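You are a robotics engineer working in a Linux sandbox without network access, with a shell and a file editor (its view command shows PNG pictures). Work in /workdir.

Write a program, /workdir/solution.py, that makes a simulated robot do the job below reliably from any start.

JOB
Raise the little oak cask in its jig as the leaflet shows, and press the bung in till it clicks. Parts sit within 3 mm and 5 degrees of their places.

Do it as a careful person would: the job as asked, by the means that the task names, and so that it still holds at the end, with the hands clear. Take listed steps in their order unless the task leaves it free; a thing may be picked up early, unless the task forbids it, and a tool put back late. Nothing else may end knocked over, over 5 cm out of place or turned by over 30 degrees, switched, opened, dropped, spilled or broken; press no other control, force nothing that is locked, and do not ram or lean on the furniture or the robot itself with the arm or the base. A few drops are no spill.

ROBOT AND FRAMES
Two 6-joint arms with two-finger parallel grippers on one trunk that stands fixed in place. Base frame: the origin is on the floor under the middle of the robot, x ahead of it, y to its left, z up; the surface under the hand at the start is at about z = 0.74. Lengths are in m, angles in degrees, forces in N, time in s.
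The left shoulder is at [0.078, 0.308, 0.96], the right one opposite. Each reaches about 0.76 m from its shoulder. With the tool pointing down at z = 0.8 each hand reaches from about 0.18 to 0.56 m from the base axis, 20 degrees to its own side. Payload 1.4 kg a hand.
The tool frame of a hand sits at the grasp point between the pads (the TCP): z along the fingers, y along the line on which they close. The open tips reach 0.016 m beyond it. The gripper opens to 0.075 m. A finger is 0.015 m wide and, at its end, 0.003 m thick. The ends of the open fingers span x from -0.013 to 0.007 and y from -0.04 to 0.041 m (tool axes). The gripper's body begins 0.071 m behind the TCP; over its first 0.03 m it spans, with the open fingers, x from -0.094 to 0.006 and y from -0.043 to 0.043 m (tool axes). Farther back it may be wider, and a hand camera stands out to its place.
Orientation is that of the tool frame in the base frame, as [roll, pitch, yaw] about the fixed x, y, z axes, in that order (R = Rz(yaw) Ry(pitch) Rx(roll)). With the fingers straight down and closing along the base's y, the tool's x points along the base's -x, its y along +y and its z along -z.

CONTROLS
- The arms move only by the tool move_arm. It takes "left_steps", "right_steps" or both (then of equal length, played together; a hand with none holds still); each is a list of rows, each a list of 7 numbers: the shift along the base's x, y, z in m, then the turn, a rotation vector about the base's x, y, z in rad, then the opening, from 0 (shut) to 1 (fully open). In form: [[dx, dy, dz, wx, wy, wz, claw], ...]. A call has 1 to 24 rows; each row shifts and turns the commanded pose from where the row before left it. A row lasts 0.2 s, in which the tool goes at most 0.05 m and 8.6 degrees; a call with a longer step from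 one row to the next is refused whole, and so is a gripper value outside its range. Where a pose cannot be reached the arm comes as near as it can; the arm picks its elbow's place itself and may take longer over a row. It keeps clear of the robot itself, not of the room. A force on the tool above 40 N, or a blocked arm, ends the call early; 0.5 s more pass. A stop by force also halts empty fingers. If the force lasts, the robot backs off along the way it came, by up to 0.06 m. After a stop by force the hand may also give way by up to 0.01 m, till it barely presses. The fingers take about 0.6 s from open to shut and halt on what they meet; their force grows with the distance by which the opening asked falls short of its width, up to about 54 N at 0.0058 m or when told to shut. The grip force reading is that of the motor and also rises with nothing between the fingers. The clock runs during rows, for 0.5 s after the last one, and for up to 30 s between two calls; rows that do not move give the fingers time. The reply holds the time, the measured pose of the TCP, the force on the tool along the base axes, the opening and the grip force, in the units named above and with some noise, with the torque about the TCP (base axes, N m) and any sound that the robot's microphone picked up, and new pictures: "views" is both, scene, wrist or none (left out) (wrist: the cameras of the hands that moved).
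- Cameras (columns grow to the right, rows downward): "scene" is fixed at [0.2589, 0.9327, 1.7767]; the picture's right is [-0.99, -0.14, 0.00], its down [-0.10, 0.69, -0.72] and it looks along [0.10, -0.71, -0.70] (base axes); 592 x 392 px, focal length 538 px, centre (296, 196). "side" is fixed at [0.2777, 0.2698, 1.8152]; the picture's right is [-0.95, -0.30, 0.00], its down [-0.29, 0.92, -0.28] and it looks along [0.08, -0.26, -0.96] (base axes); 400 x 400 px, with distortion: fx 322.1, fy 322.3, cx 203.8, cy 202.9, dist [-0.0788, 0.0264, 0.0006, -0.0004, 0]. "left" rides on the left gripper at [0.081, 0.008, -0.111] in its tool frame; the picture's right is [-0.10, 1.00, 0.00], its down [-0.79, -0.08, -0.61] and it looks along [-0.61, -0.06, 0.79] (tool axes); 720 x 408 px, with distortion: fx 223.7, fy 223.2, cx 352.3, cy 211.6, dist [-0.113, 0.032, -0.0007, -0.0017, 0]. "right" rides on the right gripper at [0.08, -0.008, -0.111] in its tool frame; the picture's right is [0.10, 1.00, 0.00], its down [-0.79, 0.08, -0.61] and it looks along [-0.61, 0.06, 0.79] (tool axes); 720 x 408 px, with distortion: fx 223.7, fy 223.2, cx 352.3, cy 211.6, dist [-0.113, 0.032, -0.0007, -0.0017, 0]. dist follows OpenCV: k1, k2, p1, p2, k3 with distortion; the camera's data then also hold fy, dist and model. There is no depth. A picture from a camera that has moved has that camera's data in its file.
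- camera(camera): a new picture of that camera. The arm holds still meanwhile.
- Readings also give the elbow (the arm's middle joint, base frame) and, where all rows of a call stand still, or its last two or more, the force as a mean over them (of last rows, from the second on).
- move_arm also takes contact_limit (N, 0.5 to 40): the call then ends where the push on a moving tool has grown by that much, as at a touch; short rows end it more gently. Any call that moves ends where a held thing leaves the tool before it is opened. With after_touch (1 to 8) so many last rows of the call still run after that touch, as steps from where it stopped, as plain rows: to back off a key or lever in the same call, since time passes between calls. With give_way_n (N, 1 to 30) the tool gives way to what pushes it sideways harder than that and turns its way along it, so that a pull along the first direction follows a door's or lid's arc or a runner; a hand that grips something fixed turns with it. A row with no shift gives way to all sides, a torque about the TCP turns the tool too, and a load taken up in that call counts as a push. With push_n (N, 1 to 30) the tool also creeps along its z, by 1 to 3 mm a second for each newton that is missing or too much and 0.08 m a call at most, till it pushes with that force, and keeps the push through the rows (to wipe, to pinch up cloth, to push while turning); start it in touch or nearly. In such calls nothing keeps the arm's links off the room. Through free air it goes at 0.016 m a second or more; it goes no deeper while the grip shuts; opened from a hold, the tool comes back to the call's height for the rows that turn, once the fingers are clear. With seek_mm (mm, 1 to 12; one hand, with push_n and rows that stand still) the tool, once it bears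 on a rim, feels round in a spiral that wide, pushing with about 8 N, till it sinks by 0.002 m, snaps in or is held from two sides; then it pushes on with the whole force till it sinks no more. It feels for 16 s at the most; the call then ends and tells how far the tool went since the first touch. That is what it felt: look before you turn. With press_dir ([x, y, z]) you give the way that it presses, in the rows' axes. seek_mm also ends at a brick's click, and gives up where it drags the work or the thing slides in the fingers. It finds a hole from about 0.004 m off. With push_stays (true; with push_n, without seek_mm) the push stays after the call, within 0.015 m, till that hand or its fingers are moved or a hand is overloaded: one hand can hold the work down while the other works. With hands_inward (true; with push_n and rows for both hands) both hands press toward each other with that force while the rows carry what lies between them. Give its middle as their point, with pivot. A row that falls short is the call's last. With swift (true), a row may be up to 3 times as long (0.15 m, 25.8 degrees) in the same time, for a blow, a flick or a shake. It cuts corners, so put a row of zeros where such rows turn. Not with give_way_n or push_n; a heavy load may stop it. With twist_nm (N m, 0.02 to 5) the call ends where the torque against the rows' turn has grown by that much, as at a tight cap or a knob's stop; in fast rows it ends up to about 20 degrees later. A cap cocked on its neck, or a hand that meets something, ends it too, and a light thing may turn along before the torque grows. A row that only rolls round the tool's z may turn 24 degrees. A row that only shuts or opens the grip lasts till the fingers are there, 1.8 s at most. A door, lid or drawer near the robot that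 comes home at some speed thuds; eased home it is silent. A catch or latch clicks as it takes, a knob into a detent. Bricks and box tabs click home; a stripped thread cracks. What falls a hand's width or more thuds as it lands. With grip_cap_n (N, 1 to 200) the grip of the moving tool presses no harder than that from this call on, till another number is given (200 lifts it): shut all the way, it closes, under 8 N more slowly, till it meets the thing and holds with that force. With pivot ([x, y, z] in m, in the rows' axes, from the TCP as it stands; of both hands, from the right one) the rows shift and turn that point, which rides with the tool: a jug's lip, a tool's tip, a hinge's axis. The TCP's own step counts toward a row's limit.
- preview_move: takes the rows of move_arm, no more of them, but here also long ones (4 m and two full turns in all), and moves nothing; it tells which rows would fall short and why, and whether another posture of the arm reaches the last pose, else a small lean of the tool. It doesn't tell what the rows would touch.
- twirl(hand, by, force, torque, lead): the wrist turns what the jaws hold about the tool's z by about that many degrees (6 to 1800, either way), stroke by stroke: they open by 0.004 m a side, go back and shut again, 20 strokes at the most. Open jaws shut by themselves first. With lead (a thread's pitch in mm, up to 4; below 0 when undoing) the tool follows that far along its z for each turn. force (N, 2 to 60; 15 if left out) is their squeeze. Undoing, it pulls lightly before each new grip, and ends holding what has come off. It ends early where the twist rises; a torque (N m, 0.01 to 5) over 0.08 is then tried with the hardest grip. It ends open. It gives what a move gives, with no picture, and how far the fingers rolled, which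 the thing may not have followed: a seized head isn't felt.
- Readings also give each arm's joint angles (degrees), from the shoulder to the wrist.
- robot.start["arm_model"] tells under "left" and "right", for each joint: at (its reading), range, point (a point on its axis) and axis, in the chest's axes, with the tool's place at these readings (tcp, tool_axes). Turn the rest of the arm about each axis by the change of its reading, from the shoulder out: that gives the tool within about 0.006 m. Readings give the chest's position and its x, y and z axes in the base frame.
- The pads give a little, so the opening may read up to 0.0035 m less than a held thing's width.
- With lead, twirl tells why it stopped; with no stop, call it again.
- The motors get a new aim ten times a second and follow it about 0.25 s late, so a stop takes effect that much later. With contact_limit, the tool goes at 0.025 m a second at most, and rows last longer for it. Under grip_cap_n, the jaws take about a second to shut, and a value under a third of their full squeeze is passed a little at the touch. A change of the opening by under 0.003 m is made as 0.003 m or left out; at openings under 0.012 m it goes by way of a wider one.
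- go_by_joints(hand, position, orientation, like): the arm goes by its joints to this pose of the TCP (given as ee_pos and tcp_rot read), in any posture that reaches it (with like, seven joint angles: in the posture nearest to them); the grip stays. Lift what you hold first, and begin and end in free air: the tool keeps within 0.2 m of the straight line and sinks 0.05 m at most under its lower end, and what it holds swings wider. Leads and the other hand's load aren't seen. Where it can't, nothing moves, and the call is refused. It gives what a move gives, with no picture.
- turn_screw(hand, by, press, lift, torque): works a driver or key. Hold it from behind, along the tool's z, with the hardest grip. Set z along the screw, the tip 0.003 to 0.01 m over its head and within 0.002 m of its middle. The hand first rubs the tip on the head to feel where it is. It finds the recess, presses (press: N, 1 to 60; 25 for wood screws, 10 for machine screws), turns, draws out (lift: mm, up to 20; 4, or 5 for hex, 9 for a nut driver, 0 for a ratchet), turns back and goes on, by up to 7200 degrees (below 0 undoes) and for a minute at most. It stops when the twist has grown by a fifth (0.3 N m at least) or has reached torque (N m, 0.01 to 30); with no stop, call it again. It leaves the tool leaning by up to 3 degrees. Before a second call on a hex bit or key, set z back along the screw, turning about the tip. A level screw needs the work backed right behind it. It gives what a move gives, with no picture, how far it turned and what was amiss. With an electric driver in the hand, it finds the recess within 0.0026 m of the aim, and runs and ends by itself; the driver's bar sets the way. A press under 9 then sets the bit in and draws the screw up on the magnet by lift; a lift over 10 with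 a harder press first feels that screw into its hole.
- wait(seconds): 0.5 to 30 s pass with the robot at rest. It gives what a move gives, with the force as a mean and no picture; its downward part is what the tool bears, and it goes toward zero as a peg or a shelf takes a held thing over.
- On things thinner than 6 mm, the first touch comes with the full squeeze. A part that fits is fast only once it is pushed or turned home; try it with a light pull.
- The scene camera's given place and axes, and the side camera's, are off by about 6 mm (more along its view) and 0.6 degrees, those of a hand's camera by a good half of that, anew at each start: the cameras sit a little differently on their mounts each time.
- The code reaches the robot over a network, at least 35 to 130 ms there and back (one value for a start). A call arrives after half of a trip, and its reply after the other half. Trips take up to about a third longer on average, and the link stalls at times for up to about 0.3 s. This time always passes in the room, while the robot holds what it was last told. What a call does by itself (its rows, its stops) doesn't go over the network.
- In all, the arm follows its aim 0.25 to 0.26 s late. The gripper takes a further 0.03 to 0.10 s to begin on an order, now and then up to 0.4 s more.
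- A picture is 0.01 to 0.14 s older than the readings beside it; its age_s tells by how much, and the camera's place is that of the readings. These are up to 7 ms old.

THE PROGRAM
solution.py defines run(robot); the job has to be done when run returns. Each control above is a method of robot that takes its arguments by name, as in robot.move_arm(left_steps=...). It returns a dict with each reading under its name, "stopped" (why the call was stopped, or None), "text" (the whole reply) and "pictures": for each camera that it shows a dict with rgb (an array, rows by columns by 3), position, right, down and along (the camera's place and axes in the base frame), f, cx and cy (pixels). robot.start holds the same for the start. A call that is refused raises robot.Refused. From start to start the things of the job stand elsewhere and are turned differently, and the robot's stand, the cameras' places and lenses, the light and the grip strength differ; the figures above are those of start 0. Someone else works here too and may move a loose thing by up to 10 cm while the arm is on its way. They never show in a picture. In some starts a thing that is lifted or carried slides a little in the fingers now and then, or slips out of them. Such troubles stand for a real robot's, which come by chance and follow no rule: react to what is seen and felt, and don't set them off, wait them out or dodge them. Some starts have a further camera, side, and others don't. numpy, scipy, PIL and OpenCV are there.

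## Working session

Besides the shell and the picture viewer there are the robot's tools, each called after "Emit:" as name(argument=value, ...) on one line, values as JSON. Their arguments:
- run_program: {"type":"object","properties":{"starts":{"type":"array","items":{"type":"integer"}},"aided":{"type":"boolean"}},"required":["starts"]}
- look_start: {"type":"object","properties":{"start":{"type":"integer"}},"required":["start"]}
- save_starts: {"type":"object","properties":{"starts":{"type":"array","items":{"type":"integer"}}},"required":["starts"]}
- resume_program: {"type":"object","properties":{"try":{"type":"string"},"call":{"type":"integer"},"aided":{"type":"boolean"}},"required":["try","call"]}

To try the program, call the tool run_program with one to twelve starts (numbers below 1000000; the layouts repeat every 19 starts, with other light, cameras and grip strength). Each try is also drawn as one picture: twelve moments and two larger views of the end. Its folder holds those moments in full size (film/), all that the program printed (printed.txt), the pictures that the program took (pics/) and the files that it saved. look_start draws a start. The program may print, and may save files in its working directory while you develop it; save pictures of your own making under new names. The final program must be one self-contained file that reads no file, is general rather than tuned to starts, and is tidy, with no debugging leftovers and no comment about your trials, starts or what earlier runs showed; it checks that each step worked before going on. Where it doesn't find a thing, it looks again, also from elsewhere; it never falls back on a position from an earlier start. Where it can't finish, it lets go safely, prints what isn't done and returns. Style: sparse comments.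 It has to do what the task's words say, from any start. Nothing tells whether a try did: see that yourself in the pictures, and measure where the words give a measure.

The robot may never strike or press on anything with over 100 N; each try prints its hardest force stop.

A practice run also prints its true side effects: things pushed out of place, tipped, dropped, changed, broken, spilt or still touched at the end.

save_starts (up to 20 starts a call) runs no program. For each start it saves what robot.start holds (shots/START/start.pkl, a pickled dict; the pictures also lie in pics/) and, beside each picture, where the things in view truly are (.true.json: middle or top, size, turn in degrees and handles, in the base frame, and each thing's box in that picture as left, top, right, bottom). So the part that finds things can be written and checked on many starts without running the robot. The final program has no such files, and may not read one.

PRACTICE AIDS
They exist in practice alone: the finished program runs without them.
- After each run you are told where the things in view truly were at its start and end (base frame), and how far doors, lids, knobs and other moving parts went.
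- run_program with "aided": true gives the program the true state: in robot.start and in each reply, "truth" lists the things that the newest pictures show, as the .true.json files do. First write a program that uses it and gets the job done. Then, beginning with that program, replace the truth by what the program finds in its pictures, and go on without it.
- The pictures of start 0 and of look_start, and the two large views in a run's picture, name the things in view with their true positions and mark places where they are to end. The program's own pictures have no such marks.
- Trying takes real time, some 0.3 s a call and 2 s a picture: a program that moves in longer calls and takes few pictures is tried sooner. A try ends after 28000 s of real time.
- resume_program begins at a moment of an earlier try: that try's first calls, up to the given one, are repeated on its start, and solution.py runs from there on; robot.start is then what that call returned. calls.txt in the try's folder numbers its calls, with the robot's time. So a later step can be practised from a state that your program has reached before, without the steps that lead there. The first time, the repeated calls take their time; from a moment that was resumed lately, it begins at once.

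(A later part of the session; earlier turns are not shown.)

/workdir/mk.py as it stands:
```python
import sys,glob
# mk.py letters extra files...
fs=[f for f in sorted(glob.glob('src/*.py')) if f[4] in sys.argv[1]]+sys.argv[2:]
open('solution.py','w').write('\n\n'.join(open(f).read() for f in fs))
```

```bash
cd /workdir && ls && wc -l src/* && cat go.sh
```

```text
aim.py
ba.py
ba0.py
ba1.pkl
ba1.py
ba2.pkl
ba2.py
bah.pkl
bah.py
base.py
c1.txt
c2.txt
cal2.py
cal_1.pkl
cal_12.pkl
cal_14.pkl
cal_2.pkl
cal_3.pkl
cal_9.pkl
calib.py
calib0.py
colour.pkl
d2.py
d3.py
d4.py
d5.py
d6.py
dev.py
dyn.pkl
dyn.py
exp
fake.py
fit.py
fit1.py
fit2.py
geo.py
go.sh
lib.py
mk.py
mon.sh
mon.txt
mont.py
pics
plot.py
poses.pkl
rect.py
runs
see.py
shots
shots.py
showv.py
solution.py
src
src_old1
src_old2
start0
t1.py
t10.py
t11.py
t2.py
t3.py
t4.py
t5.py
t6.py
t7.py
t8.py
t9.py
tapstat.py
v
vis.py
world.py
z2.py
zoom.py
zv.py
   66 src/a_math.py
   66 src/b_chain.py
  123 src/c_arm.py
  235 src/d_mesh.py
   73 src/e_kit.py
  190 src/f_track.py
   91 src/g_hand.py
   52 src/h_room.py
  132 src/i_bench.py
  136 src/j_move.py
  145 src/k_grip.py
  329 src/l_job.py
 1638 total
#!/bin/bash
# go.sh [UNTIL] [run step]
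python3 mk.py abcdefghijklmnopq exp/devrun.py
[ -n "$1" ] && sed -i "s/UNTIL=99/UNTIL=$1/" solution.py
[ -n "$2" ] && sed -i "s/RESUME=None/RESUME=('$2',$3)/" solution.py && grep "STEP $3\b" runs/$2/notes.txt
python3 -c "import ast;ast.parse(open('solution.py').read())"
```

```bash
cd /workdir && cat src/a_math.py src/b_chain.py src/c_arm.py
```

```text
from itertools import product

import cv2
import numpy as np
from scipy.optimize import linear_sum_assignment
from scipy.sparse.csgraph import dijkstra
from scipy.spatial import ConvexHull
from scipy.spatial.distance import cdist
from scipy.spatial.transform import Rotation as Rot

MM = 0.001
inv = np.linalg.inv
norm = np.linalg.norm


def pose(p=(0, 0, 0), R=np.eye(3)):
    T = np.zeros(np.broadcast_shapes(np.shape(p)[:-1], np.shape(R)[:-2]) + (4, 4))
    T[..., :3, :3], T[..., :3, 3], T[..., 3, 3] = R, p, 1
    return T


def turn(axis, deg):
    return Rot.from_euler(axis, deg, degrees=True).as_matrix()


def apply(T, X):
    return np.asarray(X) @ T[:3, :3].T + T[:3, 3]


def twist(v):
    return pose(v[..., :3], Rot.from_rotvec(v[..., 3:]).as_matrix())


def gap(A, B):
    """Shift and rotation vector, in the outer frame, that take pose A to pose B."""
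    return np.r_[B[:3, 3] - A[:3, 3], Rot.from_matrix(B[:3, :3] @ A[:3, :3].T).as_rotvec()]


def nudge(T, v):
    return pose(T[..., :3, 3] + v[..., :3], Rot.from_rotvec(v[..., 3:]).as_matrix() @ T[..., :3, :3])


def spread(shift_mm, turn_deg):
    return np.r_[np.broadcast_to(shift_mm, 3) * MM, np.radians(np.broadcast_to(turn_deg, 3))]


def raised(T, dz):
    return pose((0, 0, dz)) @ T


def downward(yaw, lean=0):
    """Tool axes with the fingers down, leaning towards the heading yaw."""
    return turn('yz', [180 - lean, yaw])


def wrap(deg):
    return (deg + 180) % 360 - 180


def polar(r, deg):
    return np.array([r * np.cos(np.radians(deg)), r * np.sin(np.radians(deg)), 0])


def box(*spans):
    """All combinations of the values."""
    return np.stack(np.meshgrid(*spans, indexing='ij'), -1).reshape(-1, len(spans))
class Chain:
    """Kinematics of one arm: a turntable, three parallel joints and a two-joint wrist."""
    USED = [0, 1, 3, 4, 5, 6]

    def __init__(self, model, chest):
        self.zero = np.array(model['at'])[self.USED]
        self.range = np.array(model['range'])[self.USED]
        self.point = apply(chest, np.array(model['point'])[self.USED])
        axis = np.array(model['axis'])[self.USED] @ chest[:3, :3].T
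        self.axis = axis / norm(axis, axis=1)[:, None]
        self.tool = chest @ pose(model['tcp'], Rot.from_matrix(np.array(model['tool_axes']).T).as_matrix())
        self.cross = np.cross(np.eye(3), self.axis[:, None])
        self.tool, self.point, self.axis = self.frames(np.array([0, 0, 90, 0, 90, 0]))
        self.zero = np.array([0., 0, 90, 0, 90, 0])
        self.cross = np.cross(np.eye(3), self.axis[:, None])
        p, a = self.point, self.axis
        wrist = p[4] + a[4] * ((p[5] - p[4]) @ a[4])
        self.wrist = apply(inv(self.tool), wrist)
        links = np.diff(np.vstack([p[1:4], wrist])[:, ::2], axis=0)
        self.length, self.slant = norm(links, axis=1), np.arctan2(*links.T)

    def frames(self, q):
        """Tool pose, and a point and the direction of each joint axis, for one posture or a stack of them."""
        angles = np.radians(q - self.zero)[..., None, None]
        R = np.eye(3) + np.sin(angles) * self.cross + (1 - np.cos(angles)) * (self.cross @ self.cross)
        links = pose(self.point - np.einsum('...kij,kj->...ki', R, self.point), R)
        for k in range(1, 6):
            links[..., k, :, :] = links[..., k - 1, :, :] @ links[..., k, :, :]
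        points, axes = (np.einsum('...kij,kj->...ki', links[..., :3, :3], v) for v in (self.point, self.axis))
        return links[..., 5, :, :] @ self.tool, points + links[..., :3, 3], axes

    def fk(self, q):
        return self.frames(q)[0]

    def jacobian(self, q, at=None):
        """Shift of a point that rides with the tool, and the tool's turn, for a degree of each joint."""
        T, points, axes = self.frames(q)
        return np.radians(np.hstack([np.cross(axes, (T[:3, 3] if at is None else at) - points), axes]).T)

    def ik(self, T):
        """Elbow-up joint angles for one pose or a stack of them; NaN beyond reach."""
        R = T[..., :3, :3]
        w = T[..., :3, 3] + R @ self.wrist - self.point[0]
        heading = np.arctan2(w[..., 1], w[..., 0])
        ahead = np.stack([np.cos(heading), np.sin(heading), 0 * heading], -1)
        side = np.cross([0, 0, 1], ahead)
        z = R[..., 2]
        pitch = np.arctan2((z * ahead).sum(-1), z[..., 2]) % (2 * np.pi)
        normal = ahead * np.cos(pitch)[..., None] - np.array([0, 0, 1]) * np.sin(pitch)[..., None]
        shoulder = self.point[1] - self.point[0]
        l1, l2, l3 = self.length
        x = np.hypot(w[..., 0], w[..., 1]) - shoulder[0] - l3 * np.sin(pitch)
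        y = w[..., 2] - shoulder[2] - l3 * np.cos(pitch)
        c = (x * x + y * y - l1 * l1 - l2 * l2) / (2 * l1 * l2)
        bend = np.arccos(np.where(np.abs(c) < 1, c, np.nan))
        upper = np.arctan2(x, y) - np.arctan2(l2 * np.sin(bend), l1 + l2 * np.cos(bend))
        q2 = upper - self.slant[0]
        q3 = upper + bend - self.slant[1] - q2
        hand = self.axis[0, 2]
        roll = np.arctan2(-(R[..., 1] * normal).sum(-1), (R[..., 0] * normal).sum(-1))
        q = [heading * hand, q2, q3, pitch - self.slant[2] - q2 - q3, -np.arcsin((z * side).sum(-1)) * hand, roll * hand]
        return np.degrees(np.stack(q, -1)) + self.zero

    def margin(self, q):
        """Degrees left to the nearest joint limit."""
        return np.nan_to_num(np.minimum(q - self.range[:, 0], self.range[:, 1] - q), nan=-99).min(-1)
OPEN = 0.075
MASSES = np.array([1.0, 0.45, 0.4, 0.6])
# For each joint, in degrees and degrees per N m of load: its lag in motion, the kick that frees it, and its droop.
FRICTION = np.array([(0.33, 0.46, 0.49, 0.51, 0.55, 0.54), (0, 0.11, 0.09, 0.65, 1.36, 0)])
STICTION = np.array([(0.35, -0.2, 0.8, 1.0, 1.15, 1.1), (0, 0.3, 0.2, 1.0, 2.4, 0)])
DROOP = np.array([0, 0.04, 0.07, 0.11, 0.9, 0])
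STIFFNESS = np.radians([80, 80, 80, 10, 10, 10])
# Its free play, how far it goes for a degree of kick beyond that, and the scatter of such a step.
PLAY = np.array([0.175, 0.075, 0.01, 0.03, 0.1, 0.07])
GAIN = np.array([1, 0.7, 0.6, 0.5, 0.57, 0.57])
SCATTER = np.array([0.1, 0.13, 0.25, 0.14, 0.07, 0.08])


class Halted(Exception):
    """The robot ended a call early."""


class Arm:
    """One arm, driven in joint space so that the joints' friction and play can be made up for."""

    def __init__(self, robot, name):
        self.robot, self.name = robot, name
        self.chain = Chain(robot.start['arm_model'][name], pose(robot.start['chest position']))
        self.aim, self.misfits = self.reading(robot.start), []
        self.q = self.motor = self.angles(robot.start)
        self.reply, self.width, self.opening = robot.start, robot.start[name + '_width'], OPEN
        self.lag, self.kick = np.zeros((2, 6)), np.zeros((2, 6))

    def reading(self, reply):
        return pose(reply[self.name + '_ee_pos'], turn('xyz', reply[self.name + '_tcp_rot']))

    def angles(self, reply):
        """The motors' angles, refined by the reading of the tool's pose."""
        q, noise = np.array(reply[self.name + '_joint angles'])[Chain.USED], spread(0.17, 0.04)
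        miss, J = gap(self.chain.fk(q), self.reading(reply)), self.chain.jacobian(q) / noise[:, None]
        self.misfits.append(miss * [1, 1, 1, 0, 0, 0])
        self.bias = np.mean(self.misfits, 0)
        return q + np.linalg.solve(J.T @ J + np.eye(6) / 0.035 ** 2, J.T @ ((miss - self.bias) / noise))

    def read(self, reply):
        self.reply, self.width = reply, reply[self.name + '_width']
        before, self.motor = self.motor, self.angles(reply)
        moved = np.where(np.abs(self.motor - before) > 0.08, self.motor - before, 0)
        self.q = self.motor + np.clip(self.q - before - moved, -PLAY, PLAY)

    def call(self, rows, **options):
        rows = [[*np.array(v, float).tolist(), float(self.opening / OPEN)] for v in rows]
        self.read(self.robot.move_arm(**{self.name + '_steps': rows}, **options))
        if self.reply['stopped'] or 'now the measured' in self.reply['text']:
            self.aim = self.reading(self.reply)
            raise Halted(self.reply['stopped'] or 'a pose was out of reach')

    def send(self, aims, **options):
        rows = []
        aims = np.clip(aims, *(self.chain.range + (0.3, -0.3)).T)
        aims[:, 2] = np.maximum(aims[:, 2], 22)
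        for T in nudge(self.chain.fk(aims), self.bias):
            v = gap(self.aim, T)
            n = int(max(norm(v[:3]) / 0.048, norm(v[3:]) / 0.145)) + 1
            rows += [v / n] * n
            self.aim = T
        for part in np.array_split(rows, (len(rows) + 23) // 24):
            self.call(part, **options)

    def torque(self, q):
        """Rough torque of the arm's own weight about each joint."""
        T, p, axes = self.chain.frames(q)
        wrist = apply(T, self.chain.wrist)
        middles = np.array([(p[2] + p[3]) / 2, (p[3] + wrist) / 2, wrist, apply(T, (-0.04, 0, -0.1))])
        carried = np.arange(6)[:, None] <= np.arange(2, 6)
        levers = ((middles - p[:, None]) * (MASSES * carried)[..., None]).sum(1)
        return (np.cross(levers, (0, 0, -9.81)) * axes).sum(1)

    def lead(self, q, way=0, table=FRICTION):
        """How far the aim has to be ahead of each motor to move it this way, or to leave it at ease."""
        load = self.torque(q)
        return way * (table[0] + table[1] * np.abs(load)) - DROOP * load

    def follow(self, path, rest=3, **options):
        """Goes along joint angles, one for each row, leading every joint by its lag."""
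        aims, last, begun, way = [], self.q, self.q, np.zeros(6)
        for q in path:
            now = np.where(np.abs(q - last) > 0.02, np.sign(q - last), way)
            begun, way = np.where(now == way, begun, last), now
            side = (way > 0).astype(int), np.arange(6)
            lead = self.lead(q, way) + np.where(way == 0, self.motor - self.q, way * PLAY + self.lag[side])
            aims += [q + lead] if aims else [last + lead, q + lead]
            last = q
        self.send(aims + aims[-1:] * rest, **options)
        moved = (self.motor - begun) * way > 0.5
        self.q = np.where(moved, self.motor - way * PLAY, self.q)
        if rest and np.abs(last - self.q).max() < 1.2:
            self.lag[side] += 0.06 * moved * (last - self.q)

    def tap(self, change):
        """Small steps of some joints, each by a kick that lasts one row."""
        way, before = np.sign(change), self.motor
        side = (way > 0).astype(int), np.arange(6)
        goal = np.where(way == 0, before, self.q + change + way * PLAY)
        size = np.abs(goal - before)
        kick, rest = before + self.lead(goal, way, STICTION) + way * (size / GAIN + self.kick[side]), goal + self.lead(goal)
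        rest[0] = kick[0]
        self.send([kick, rest, rest])
        self.kick *= 0.98
        self.kick[side] += np.abs(way) * np.clip(0.5 * (size - (self.motor - before) * way), -0.15, 0.15)
        self.kick = np.clip(self.kick, -0.4, 0.7)

    def relax(self):
        self.send([self.motor + self.lead(self.motor)])

    def bear(self, at, *forces):
        """Presses straight down at a point with these forces in turn, by leading each joint as far as its share needs."""
        lever = np.degrees(-self.chain.jacobian(self.motor, at)[2])
        self.send([self.motor + self.lead(self.motor, np.clip(lever / 0.05, -1, 1)) + lever * force / STIFFNESS
                   for force in forces])

    def fingers(self, opening, **options):
        self.opening = min(opening, OPEN)
        self.call(np.zeros((2, 6)), **options)

    def photo(self):
        self.call(np.zeros((1, 6)), views='wrist')
        return Picture(self.reply['pictures'][self.name])
```

```bash
cd /workdir && cat src/d_mesh.py src/e_kit.py
```

```text
TABLE_Z = 0.74
TABLE, GREEN, OAK, CHAR, BLACK, STEEL, RED, FINGER, HIDDEN = range(9)
# Log colour of each material against the table's, and how much darker its upright faces are.
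COLOUR = np.array([(0, 0, 0), (-0.76, -0.44, -0.38), (-0.04, -0.16, -0.3), (-1.0, -1.05, -1.1), (-1.02, -1.04, -1.04),
                   (-0.07, 0.04, 0.26), (-0.18, -0.8, -0.72), (-1.1, -1.1, -1.1), (0, 0, 0)])
SHADE = np.outer([0, 0.34, 0.5, 0.2, 0.39, 0.53, 0.55, 0, 0], [0.85, 0.95, 1.25])
BACKDROPS = np.array([(0, 0, 0), (0, 0, 0), (0.1, 0.2, 0.4), (-0.85, -0.8, -0.6), (-0.85, -0.8, -0.6)])
CONTRAST = np.array([(1, 1, 1), (8, -8, 0), (3, 3, -6)])


class Mesh:
    """Closed triangle mesh that knows which two faces meet at each edge."""

    def __init__(self, *pieces, creases=True):
        starts = np.cumsum([0] + [len(p[0]) for p in pieces])
        self.V = np.vstack([p[0] for p in pieces])
        self.F = np.vstack([p[1] + s for p, s in zip(pieces, starts)])
        self.stuff = np.concatenate([p[2] for p in pieces])
        a, b, c = self.V[self.F.T]
        n = np.cross(b - a, c - a)
        self.N = n / (norm(n, axis=1)[:, None] + 1e-15)
        faces = {}
        for i, f in enumerate(self.F.tolist()):
            for k in range(3):
                faces.setdefault(tuple(sorted((f[k], f[k - 1]))), []).append(i)
        faces = {e: f for e, f in faces.items() if len(f) == 2}
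        self.E, self.EF = np.array(list(faces)), np.array(list(faces.values()))
        sharp, border = np.einsum('ij,ij->i', *self.N[self.EF.T]) < 0.85, np.ptp(self.stuff[self.EF], axis=1) > 0
        self.drawn = border | (sharp & creases)
        a, b = self.V[self.E[sharp | border].T]
        dots = np.vstack([a + (b - a) * t for t in np.linspace(0, 1, 13)])
        dots = dots[np.argsort(-dots[:, 2], kind='stable')]
        self.dots = dots[np.unique((dots / 0.006).round(), axis=0, return_index=True)[1]]


def ears(outline):
    """Triangles that fill a flat, possibly concave outline."""
    P = outline - outline.mean(0)
    normal = np.cross(P, np.roll(P, -1, 0)).sum(0)
    left, out = list(range(len(P))), []

    def area(a, b, c):
        return np.cross(P[b] - P[a], P[c] - P[a]) @ normal

    while len(left) > 3:
        corners = [(left[i - 2], left[i - 1], left[i]) for i in range(len(left))]
        free = [(a, b, c) for a, b, c in corners if area(a, b, c) > 1e-16 and not any(
            min(area(a, b, k), area(b, c, k), area(c, a, k)) > -1e-16 for k in left if k not in (a, b, c))]
        out.append(min(free or corners, key=lambda t: norm(P[t[0]] - P[t[2]])))
        left.remove(out[-1][1])
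    return out + [tuple(left)]


def loft(rings, stuff, ring=False):
    """Skin over a stack of outlines, closed into a ring or by a cap at both ends."""
    rings = np.array(rings, float)
    n, m = rings.shape[:2]
    stuff = np.broadcast_to(stuff, m)
    F, S = [], []
    for i in range(n if ring else n - 1):
        for k in range(m):
            a, b = i * m + k, i * m + (k + 1) % m
            c, d = (i + 1) % n * m + (k + 1) % m, (i + 1) % n * m + k
            F += [(a, b, c), (a, c, d)]
            S += [stuff[k]] * 2
    if not ring:
        for a, b, c in ears(rings[0]):
            F += [(a, c, b), tuple((n - 1) * m + np.array([a, b, c]))]
            S += [stuff[0]] * 2
    V, F = rings.reshape(-1, 3), np.array(F)
    if np.linalg.det(V[F] - V.mean(0)).sum() < 0:
        F = F[:, ::-1]
    return V, F, np.array(S)


def lathe(profile, stuff, n=48):
    a = np.arange(n) * 2 * np.pi / n
    return loft([[(r * np.cos(t), r * np.sin(t), z) for r, z in profile] for t in a], stuff, ring=True)


def moved(piece, T):
    return apply(T, piece[0]), piece[1], piece[2]


class Lens:
    def __init__(self, pic):
        self.f = np.array([pic['f'], pic.get('fy', pic['f'])])
        self.c = np.array([pic['cx'], pic['cy']])
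        self.k = np.array(pic.get('dist', [0] * 5), float)
        self.size = np.array(pic['rgb'].shape[1::-1])

    def pixels(self, X):
        z = np.maximum(X[..., 2], 1e-3)
        x, y = X[..., 0] / z, X[..., 1] / z
        k1, k2, p1, p2, k3 = self.k
        r = x * x + y * y
        g = 1 + r * (k1 + r * (k2 + r * k3))
        return np.stack([x * g + 2 * p1 * x * y + p2 * (r + 2 * x * x),
                         y * g + 2 * p2 * x * y + p1 * (r + 2 * y * y)], -1) * self.f + self.c

    def rays(self, uv):
        uv = np.array(uv, float).reshape(-1, 1, 2)
        K = np.array([[self.f[0], 0, self.c[0]], [0, self.f[1], self.c[1]], [0, 0, 1]])
        n = cv2.undistortPointsIter(uv, K, self.k, None, None, (1, 25, 0)) if len(uv) else uv
        return np.c_[n.reshape(-1, 2), np.ones(len(n))]

    def inside(self, uv, margin):
        return np.all((uv > margin) & (uv < self.size - 1 - margin), -1)


def camera_pose(pic):
    axes = np.array([pic['right'], pic['down'], pic['along']], float).T
    return pose(pic['position'], Rot.from_matrix(axes).as_matrix())


class Scene:
    """Meshes at their poses, as one camera sees them."""

    def __init__(self, lens, camera, placed):
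        self.lens, self.camera, self.placed, self.front = lens, camera, [], []
        faces = []
        for i, (mesh, T) in enumerate(placed):
            C = inv(camera) @ T
            front = np.einsum('ij,ij->i', mesh.N, inv(C)[:3, 3] - mesh.V[mesh.F[:, 0]]) > 0
            P = apply(C, mesh.V)[mesh.F]
            keep = front & (P[..., 2].min(1) > 0.008) & (np.abs(np.linalg.det(P)) > 1e-15)
            faces.append((P[keep], mesh.stuff[keep], mesh.N[keep] @ T[2, :3], np.full(keep.sum(), i)))
            self.placed.append((mesh, C))
            self.front.append(front)
        P, stuff, up, owner = map(np.concatenate, zip(*faces))
        self.stuff, self.up, self.owner = np.r_[stuff, TABLE], np.r_[up, 1], np.r_[owner, -1]
        flat = (P[..., :2] / P[..., 2:]).astype('f4')
        self.low, self.high = flat.min(1), flat.max(1)
        self.solve = inv(P.transpose(0, 2, 1))

    def cast(self, rays):
        """Depth at which each ray (z = 1) first meets a face, and that face; -1 is the background."""
        depth, face = np.full(len(rays), np.inf), np.full(len(rays), -1)
        order = np.argsort(rays[:, 0])
        for part in np.array_split(order, len(order) // 150 + 1) if len(order) else []:
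            xy = rays[part, :2].astype('f4')
            near = np.flatnonzero(((self.high >= xy.min(0)) & (self.low <= xy.max(0))).all(1))
            (x, y), lo, hi = xy.T[:, :, None], self.low[near], self.high[near]
            i, j = np.nonzero((x >= lo[:, 0]) & (x <= hi[:, 0]) & (y >= lo[:, 1]) & (y <= hi[:, 1]))
            i, j = part[i], near[j]
            w = np.einsum('nij,nj->ni', self.solve[j], rays[i])
            hit = w.min(1) >= 0
            z = 1 / w[hit].sum(1)
            far_first = np.argsort(-z)
            i = i[hit][far_first]
            depth[i], face[i] = z[far_first], j[hit][far_first]
        return depth, face

    def outline(self, index, spacing=3.0):
        """Points on the visible edges of one mesh, with the step in colour to be expected across each."""
        mesh, C = self.placed[index]
        front = self.front[index][mesh.EF]
        edges = np.flatnonzero((front[:, 0] != front[:, 1]) | (front.all(1) & mesh.drawn))
        ends = apply(C, mesh.V[mesh.E[edges]])
        uv = self.lens.pixels(ends)
        ok = (ends[..., 2].min(1) > 0.015) & self.lens.inside(uv, -80).all(1)
        edges, uv = edges[ok], uv[ok]
        length = np.r_[0, np.cumsum(norm(uv[:, 1] - uv[:, 0], axis=1))]
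        at = np.arange(spacing / 2, length[-1], spacing)
        k = np.searchsorted(length, at) - 1
        edge, t = edges[k], ((at - length[k]) / (length[k + 1] - length[k]))[:, None]
        a, b = mesh.V[mesh.E[edge].T]
        X = a + (b - a) * t
        P = apply(C, X)
        uv = self.lens.pixels(P)
        d = self.lens.pixels(apply(C, X + (b - a) * 0.01)) - uv
        normal = d[:, ::-1] * [1, -1] / (norm(d, axis=1)[:, None] + 1e-12)
        ok = self.lens.inside(uv, 4)
        ok[ok] = self.cast(P[ok] / P[ok, 2:])[0] > P[ok, 2] - 4e-4
        rise = apply(self.camera, P)[:, 2] - self.camera[2, 3]
        high = self.camera[2, 3] + rise - TABLE_Z > -0.07 * rise / norm(P, axis=1)
        out = select(dict(X=X, uv=uv, normal=normal, high=high, edge=edge, t=t), ok)
        beside = out['uv'][:, None] + out['normal'][:, None] * np.array([[-2.6], [-0.7], [0.7], [2.6]])
        face = self.cast(self.lens.rays(beside))[1].reshape(-1, 4)
        stuff = self.stuff[face]
        shade = SHADE[stuff] * (np.maximum(self.up[face], -0.2)[..., None] - 1)
        backdrop = ((stuff == TABLE) & out['high'][:, None])[..., None]
        colours = np.array([COLOUR[stuff] + shade * dim + backdrop * behind
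                            for dim, behind in zip((1, 0.2, 0.6, 1, 0.2), BACKDROPS)])
        steps = np.einsum('k,vnkc->nvc', [-0.8, -0.2, 0.2, 0.8], colours)
        share = np.einsum('nkc,nc->nk', np.diff(colours[0], axis=1), steps[:, 0])
        rival = np.abs(share[:, ::2]).max(1)
        steps = steps @ CONTRAST.T
        out['step'], out['lone'], out['border'] = steps[:, 0], share[:, 1] > 2 * rival, stuff[:, 1] != stuff[:, 2]
        mirrored = steps[:, :1] * np.where((stuff == BLACK).any(1)[:, None, None], (1, 0, 0), 1)
        steps = np.concatenate([steps, mirrored], 1)
        out['steps'] = np.where(norm(steps, axis=2, keepdims=True) > 0.7, steps, steps[:, :1])
        clear = (share[:, 1] > 0.8 * rival) & (norm(out['step'], axis=1) > 0.7)
        return select(out, clear & (stuff != HIDDEN).all(1))


def select(points, keep):
    return {k: v[keep] for k, v in points.items()}


def sample(image, uv):
    uv = uv.astype('f4')
    return cv2.remap(image, uv[..., 0], uv[..., 1], cv2.INTER_LINEAR, borderMode=cv2.BORDER_REPLICATE)


def likeness(seen, expected):
    """How well steps in colour match the expected ones, from 0 to 1."""
    size = norm(expected, axis=-1)
    along = (seen * expected).sum(-1) / size
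    astray = np.sqrt(np.maximum((seen * seen).sum(-1) - along ** 2, 0))
    return np.clip((along - 0.6 * astray) / (0.6 * size), 0, 1)


class Picture:
    def __init__(self, pic):
        self.lens = Lens(pic)
        self.rgb = cv2.GaussianBlur(pic['rgb'].astype('f4'), (0, 0), 0.6)
        self.tone = np.log(self.rgb + 12) @ CONTRAST.T.astype('f4')

    def edges(self, points, reach):
        """Offset along each point's normal to the edge that suits it best, and how well it does."""
        offsets = np.arange(-np.ceil(reach) - 2, np.ceil(reach) + 2.1, 0.5)
        n = points['normal'][:, None]
        uv = points['uv'][:, None] + n * offsets[:, None]
        rgb = sum(sample(self.rgb, uv + n[..., ::-1] * [s, -s]) for s in (-1, 0, 1)) / 3
        tone = np.log(rgb + 12) @ CONTRAST.T
        suits = likeness((tone[:, 8:] - tone[:, :-8])[:, None], points['steps'][:, :, None]).max(1)
        slope = rgb[:, 2:] - rgb[:, :-2]
        step = rgb[:, 8:] - rgb[:, :-8]
        step /= norm(step, axis=2, keepdims=True) + 1e-6
        a, b, c = ((slope[:, k:slope.shape[1] - 6 + k] * step).sum(2) for k in (2, 3, 4))
        merit = ((b >= a) & (b > c)) * suits * np.sqrt(np.maximum(b, 0)) * np.exp(-(offsets[4:-4] / reach) ** 2)
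        k = np.arange(len(merit)), merit.argmax(1)
        fine = 0.25 * (a[k] - c[k]) / np.minimum(a[k] - 2 * b[k] + c[k], -1e-6)
        return offsets[4:-4][k[1]] + np.clip(fine, -0.5, 0.5), suits[k] * (merit[k] > 0)
JIG_HEIGHT, STAVE_HEIGHT, RING, PITCH, RACK_FLOOR = np.array([16, 140, 47, 56, 8]) * MM


def round_thing(profile, stuff, n=48):
    return lathe(np.array(profile) * MM, stuff, n)


def prism(outline, ys, stuff):
    return loft([[(x * MM, y * MM, z * MM) for x, z in outline] for y in ys], stuff)


def jig_mesh():
    post = [(73, 0), (73, 46), (64, 46), (60.4, 40), (60.4, 36), (58, 36), (58, 12), (55.4, 6), (55.4, 0)]
    posts = [moved(prism(post, (-6, 6), GREEN), pose(R=turn('z', a))) for a in range(45, 360, 90)]
    plate = [(0.1, -4), (15.5, -4), (16.4, 0), (78, 0), (78, -15.8), (0.1, -15.8)]
    return Mesh(round_thing(plate, GREEN, 64), *posts)


def rack_piece(count):
    half = count * 28 + 3.4
    channel = [(-18.8, 0), (18.8, 0), (18.8, 49.3), (8.4, 49.3), (8.4, 8), (-8.4, 8), (-8.4, 49.3), (-18.8, 49.3)]
    return prism(channel, np.linspace(-half, half, 2 * count), GREEN)


def rack_slots(count):
    return [pose((0.0013, (k - (count - 1) / 2) * PITCH, RACK_FLOOR), turn('z', 180)) for k in range(count)]


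def stave_piece():
    """The origin is the middle of the foot; x points out of the cask."""
    half = [(0, 51, 2), (8, 51, 0), (15.8, 51, 0), (15.85, 53.4, 0), (33, 55.8, 0), (50, 56.2, 0), (50.05, 58.4, 0)]
    levels = half + [(70, 59.7, 0)] + [(140 - z, outer, inset) for z, outer, inset in half[::-1]]
    rings = []
    for z, outer, inset in levels:
        arcs = [(r, a * (19.9 - np.degrees(inset / r))) for r, way in ((outer, 1), (42.7, -1))
                for a in way * np.linspace(-1, 1, 5)]
        rings.append([polar(r * MM, a) + (-RING, 0, z * MM) for r, a in arcs])
    return loft(rings, [OAK] * 5 + [CHAR] * 4 + [OAK])


def hoop_mesh(radius, height, stuff):
    return Mesh(round_thing([(radius - 1.7, 0), (radius, 0), (radius, height), (radius - 1.7, height)], stuff))


def finger_outline(width):
    # Rows: height, back edge, front edge, inner face, outer face.
    levels = np.array([(16, -3.8, 7, 0.1, 2.7), (4, -13.8, 7.2, 0, 4.5), (-15, -30, 7.6, 0.8, 8.3),
                       (-35, -47.4, 8, 1.7, 16.4), (-57, -86, 8.4, 2.6, 24.9)]) * MM
    return np.array([[(a, i, z), (b, i, z), (b, o, z), (a, o, z)] for z, a, b, i, o in levels]) + (0, width / 2, 0)


def hand_mesh(width):
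    finger = finger_outline(width) - (0.0014, 0, 0.0023)
    body = [[(x, y * (0.032 + max(width / 2, 0.025)), z) for x, y in [(-0.094, -1), (0.013, -1), (0.013, 1), (-0.094, 1)]]
            for z in (-0.13, -0.052)]
    return Mesh(loft(finger, FINGER), loft(finger * (1, -1, 1), FINGER), loft(body, HIDDEN))


MESH = {
    'jig': jig_mesh(),
    'stave': Mesh(stave_piece(), creases=False),
    'long rack': Mesh(rack_piece(5)),
    'short rack': Mesh(rack_piece(4)),
    'small hoop': hoop_mesh(54, 16, BLACK),
    'large hoop': hoop_mesh(59, 14, STEEL),
    'bottom': Mesh(round_thing([(0.1, 0), (14, 0), (14, 8.5), (42, 8.5), (42, 18), (39.3, 20.7), (0.1, 20.7)], OAK),
                   prism([(-7.8, 20.7), (7.8, 20.7), (7.8, 34), (-7.8, 34)], (-31.6, 31.6), OAK)),
    'head': Mesh(round_thing([(11.6, 0), (39.3, 0), (42, 2.7), (42, 8), (52.5, 8), (52.5, 13.6), (51.2, 15.1),
                              (19.7, 15.1), (19.7, 29), (11.6, 29)], OAK)),
    'bung': Mesh(round_thing([(0.1, 0), (8.5, 0), (11.2, 8), (11.2, 15), (13.9, 15), (13.9, 27.6), (0.1, 27.6)], RED, 24)),
}
SLOTS = {'long rack': rack_slots(5), 'short rack': rack_slots(4)}
STOCKED = Mesh(rack_piece(4), *[moved(stave_piece(), T) for T in rack_slots(4)])
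```

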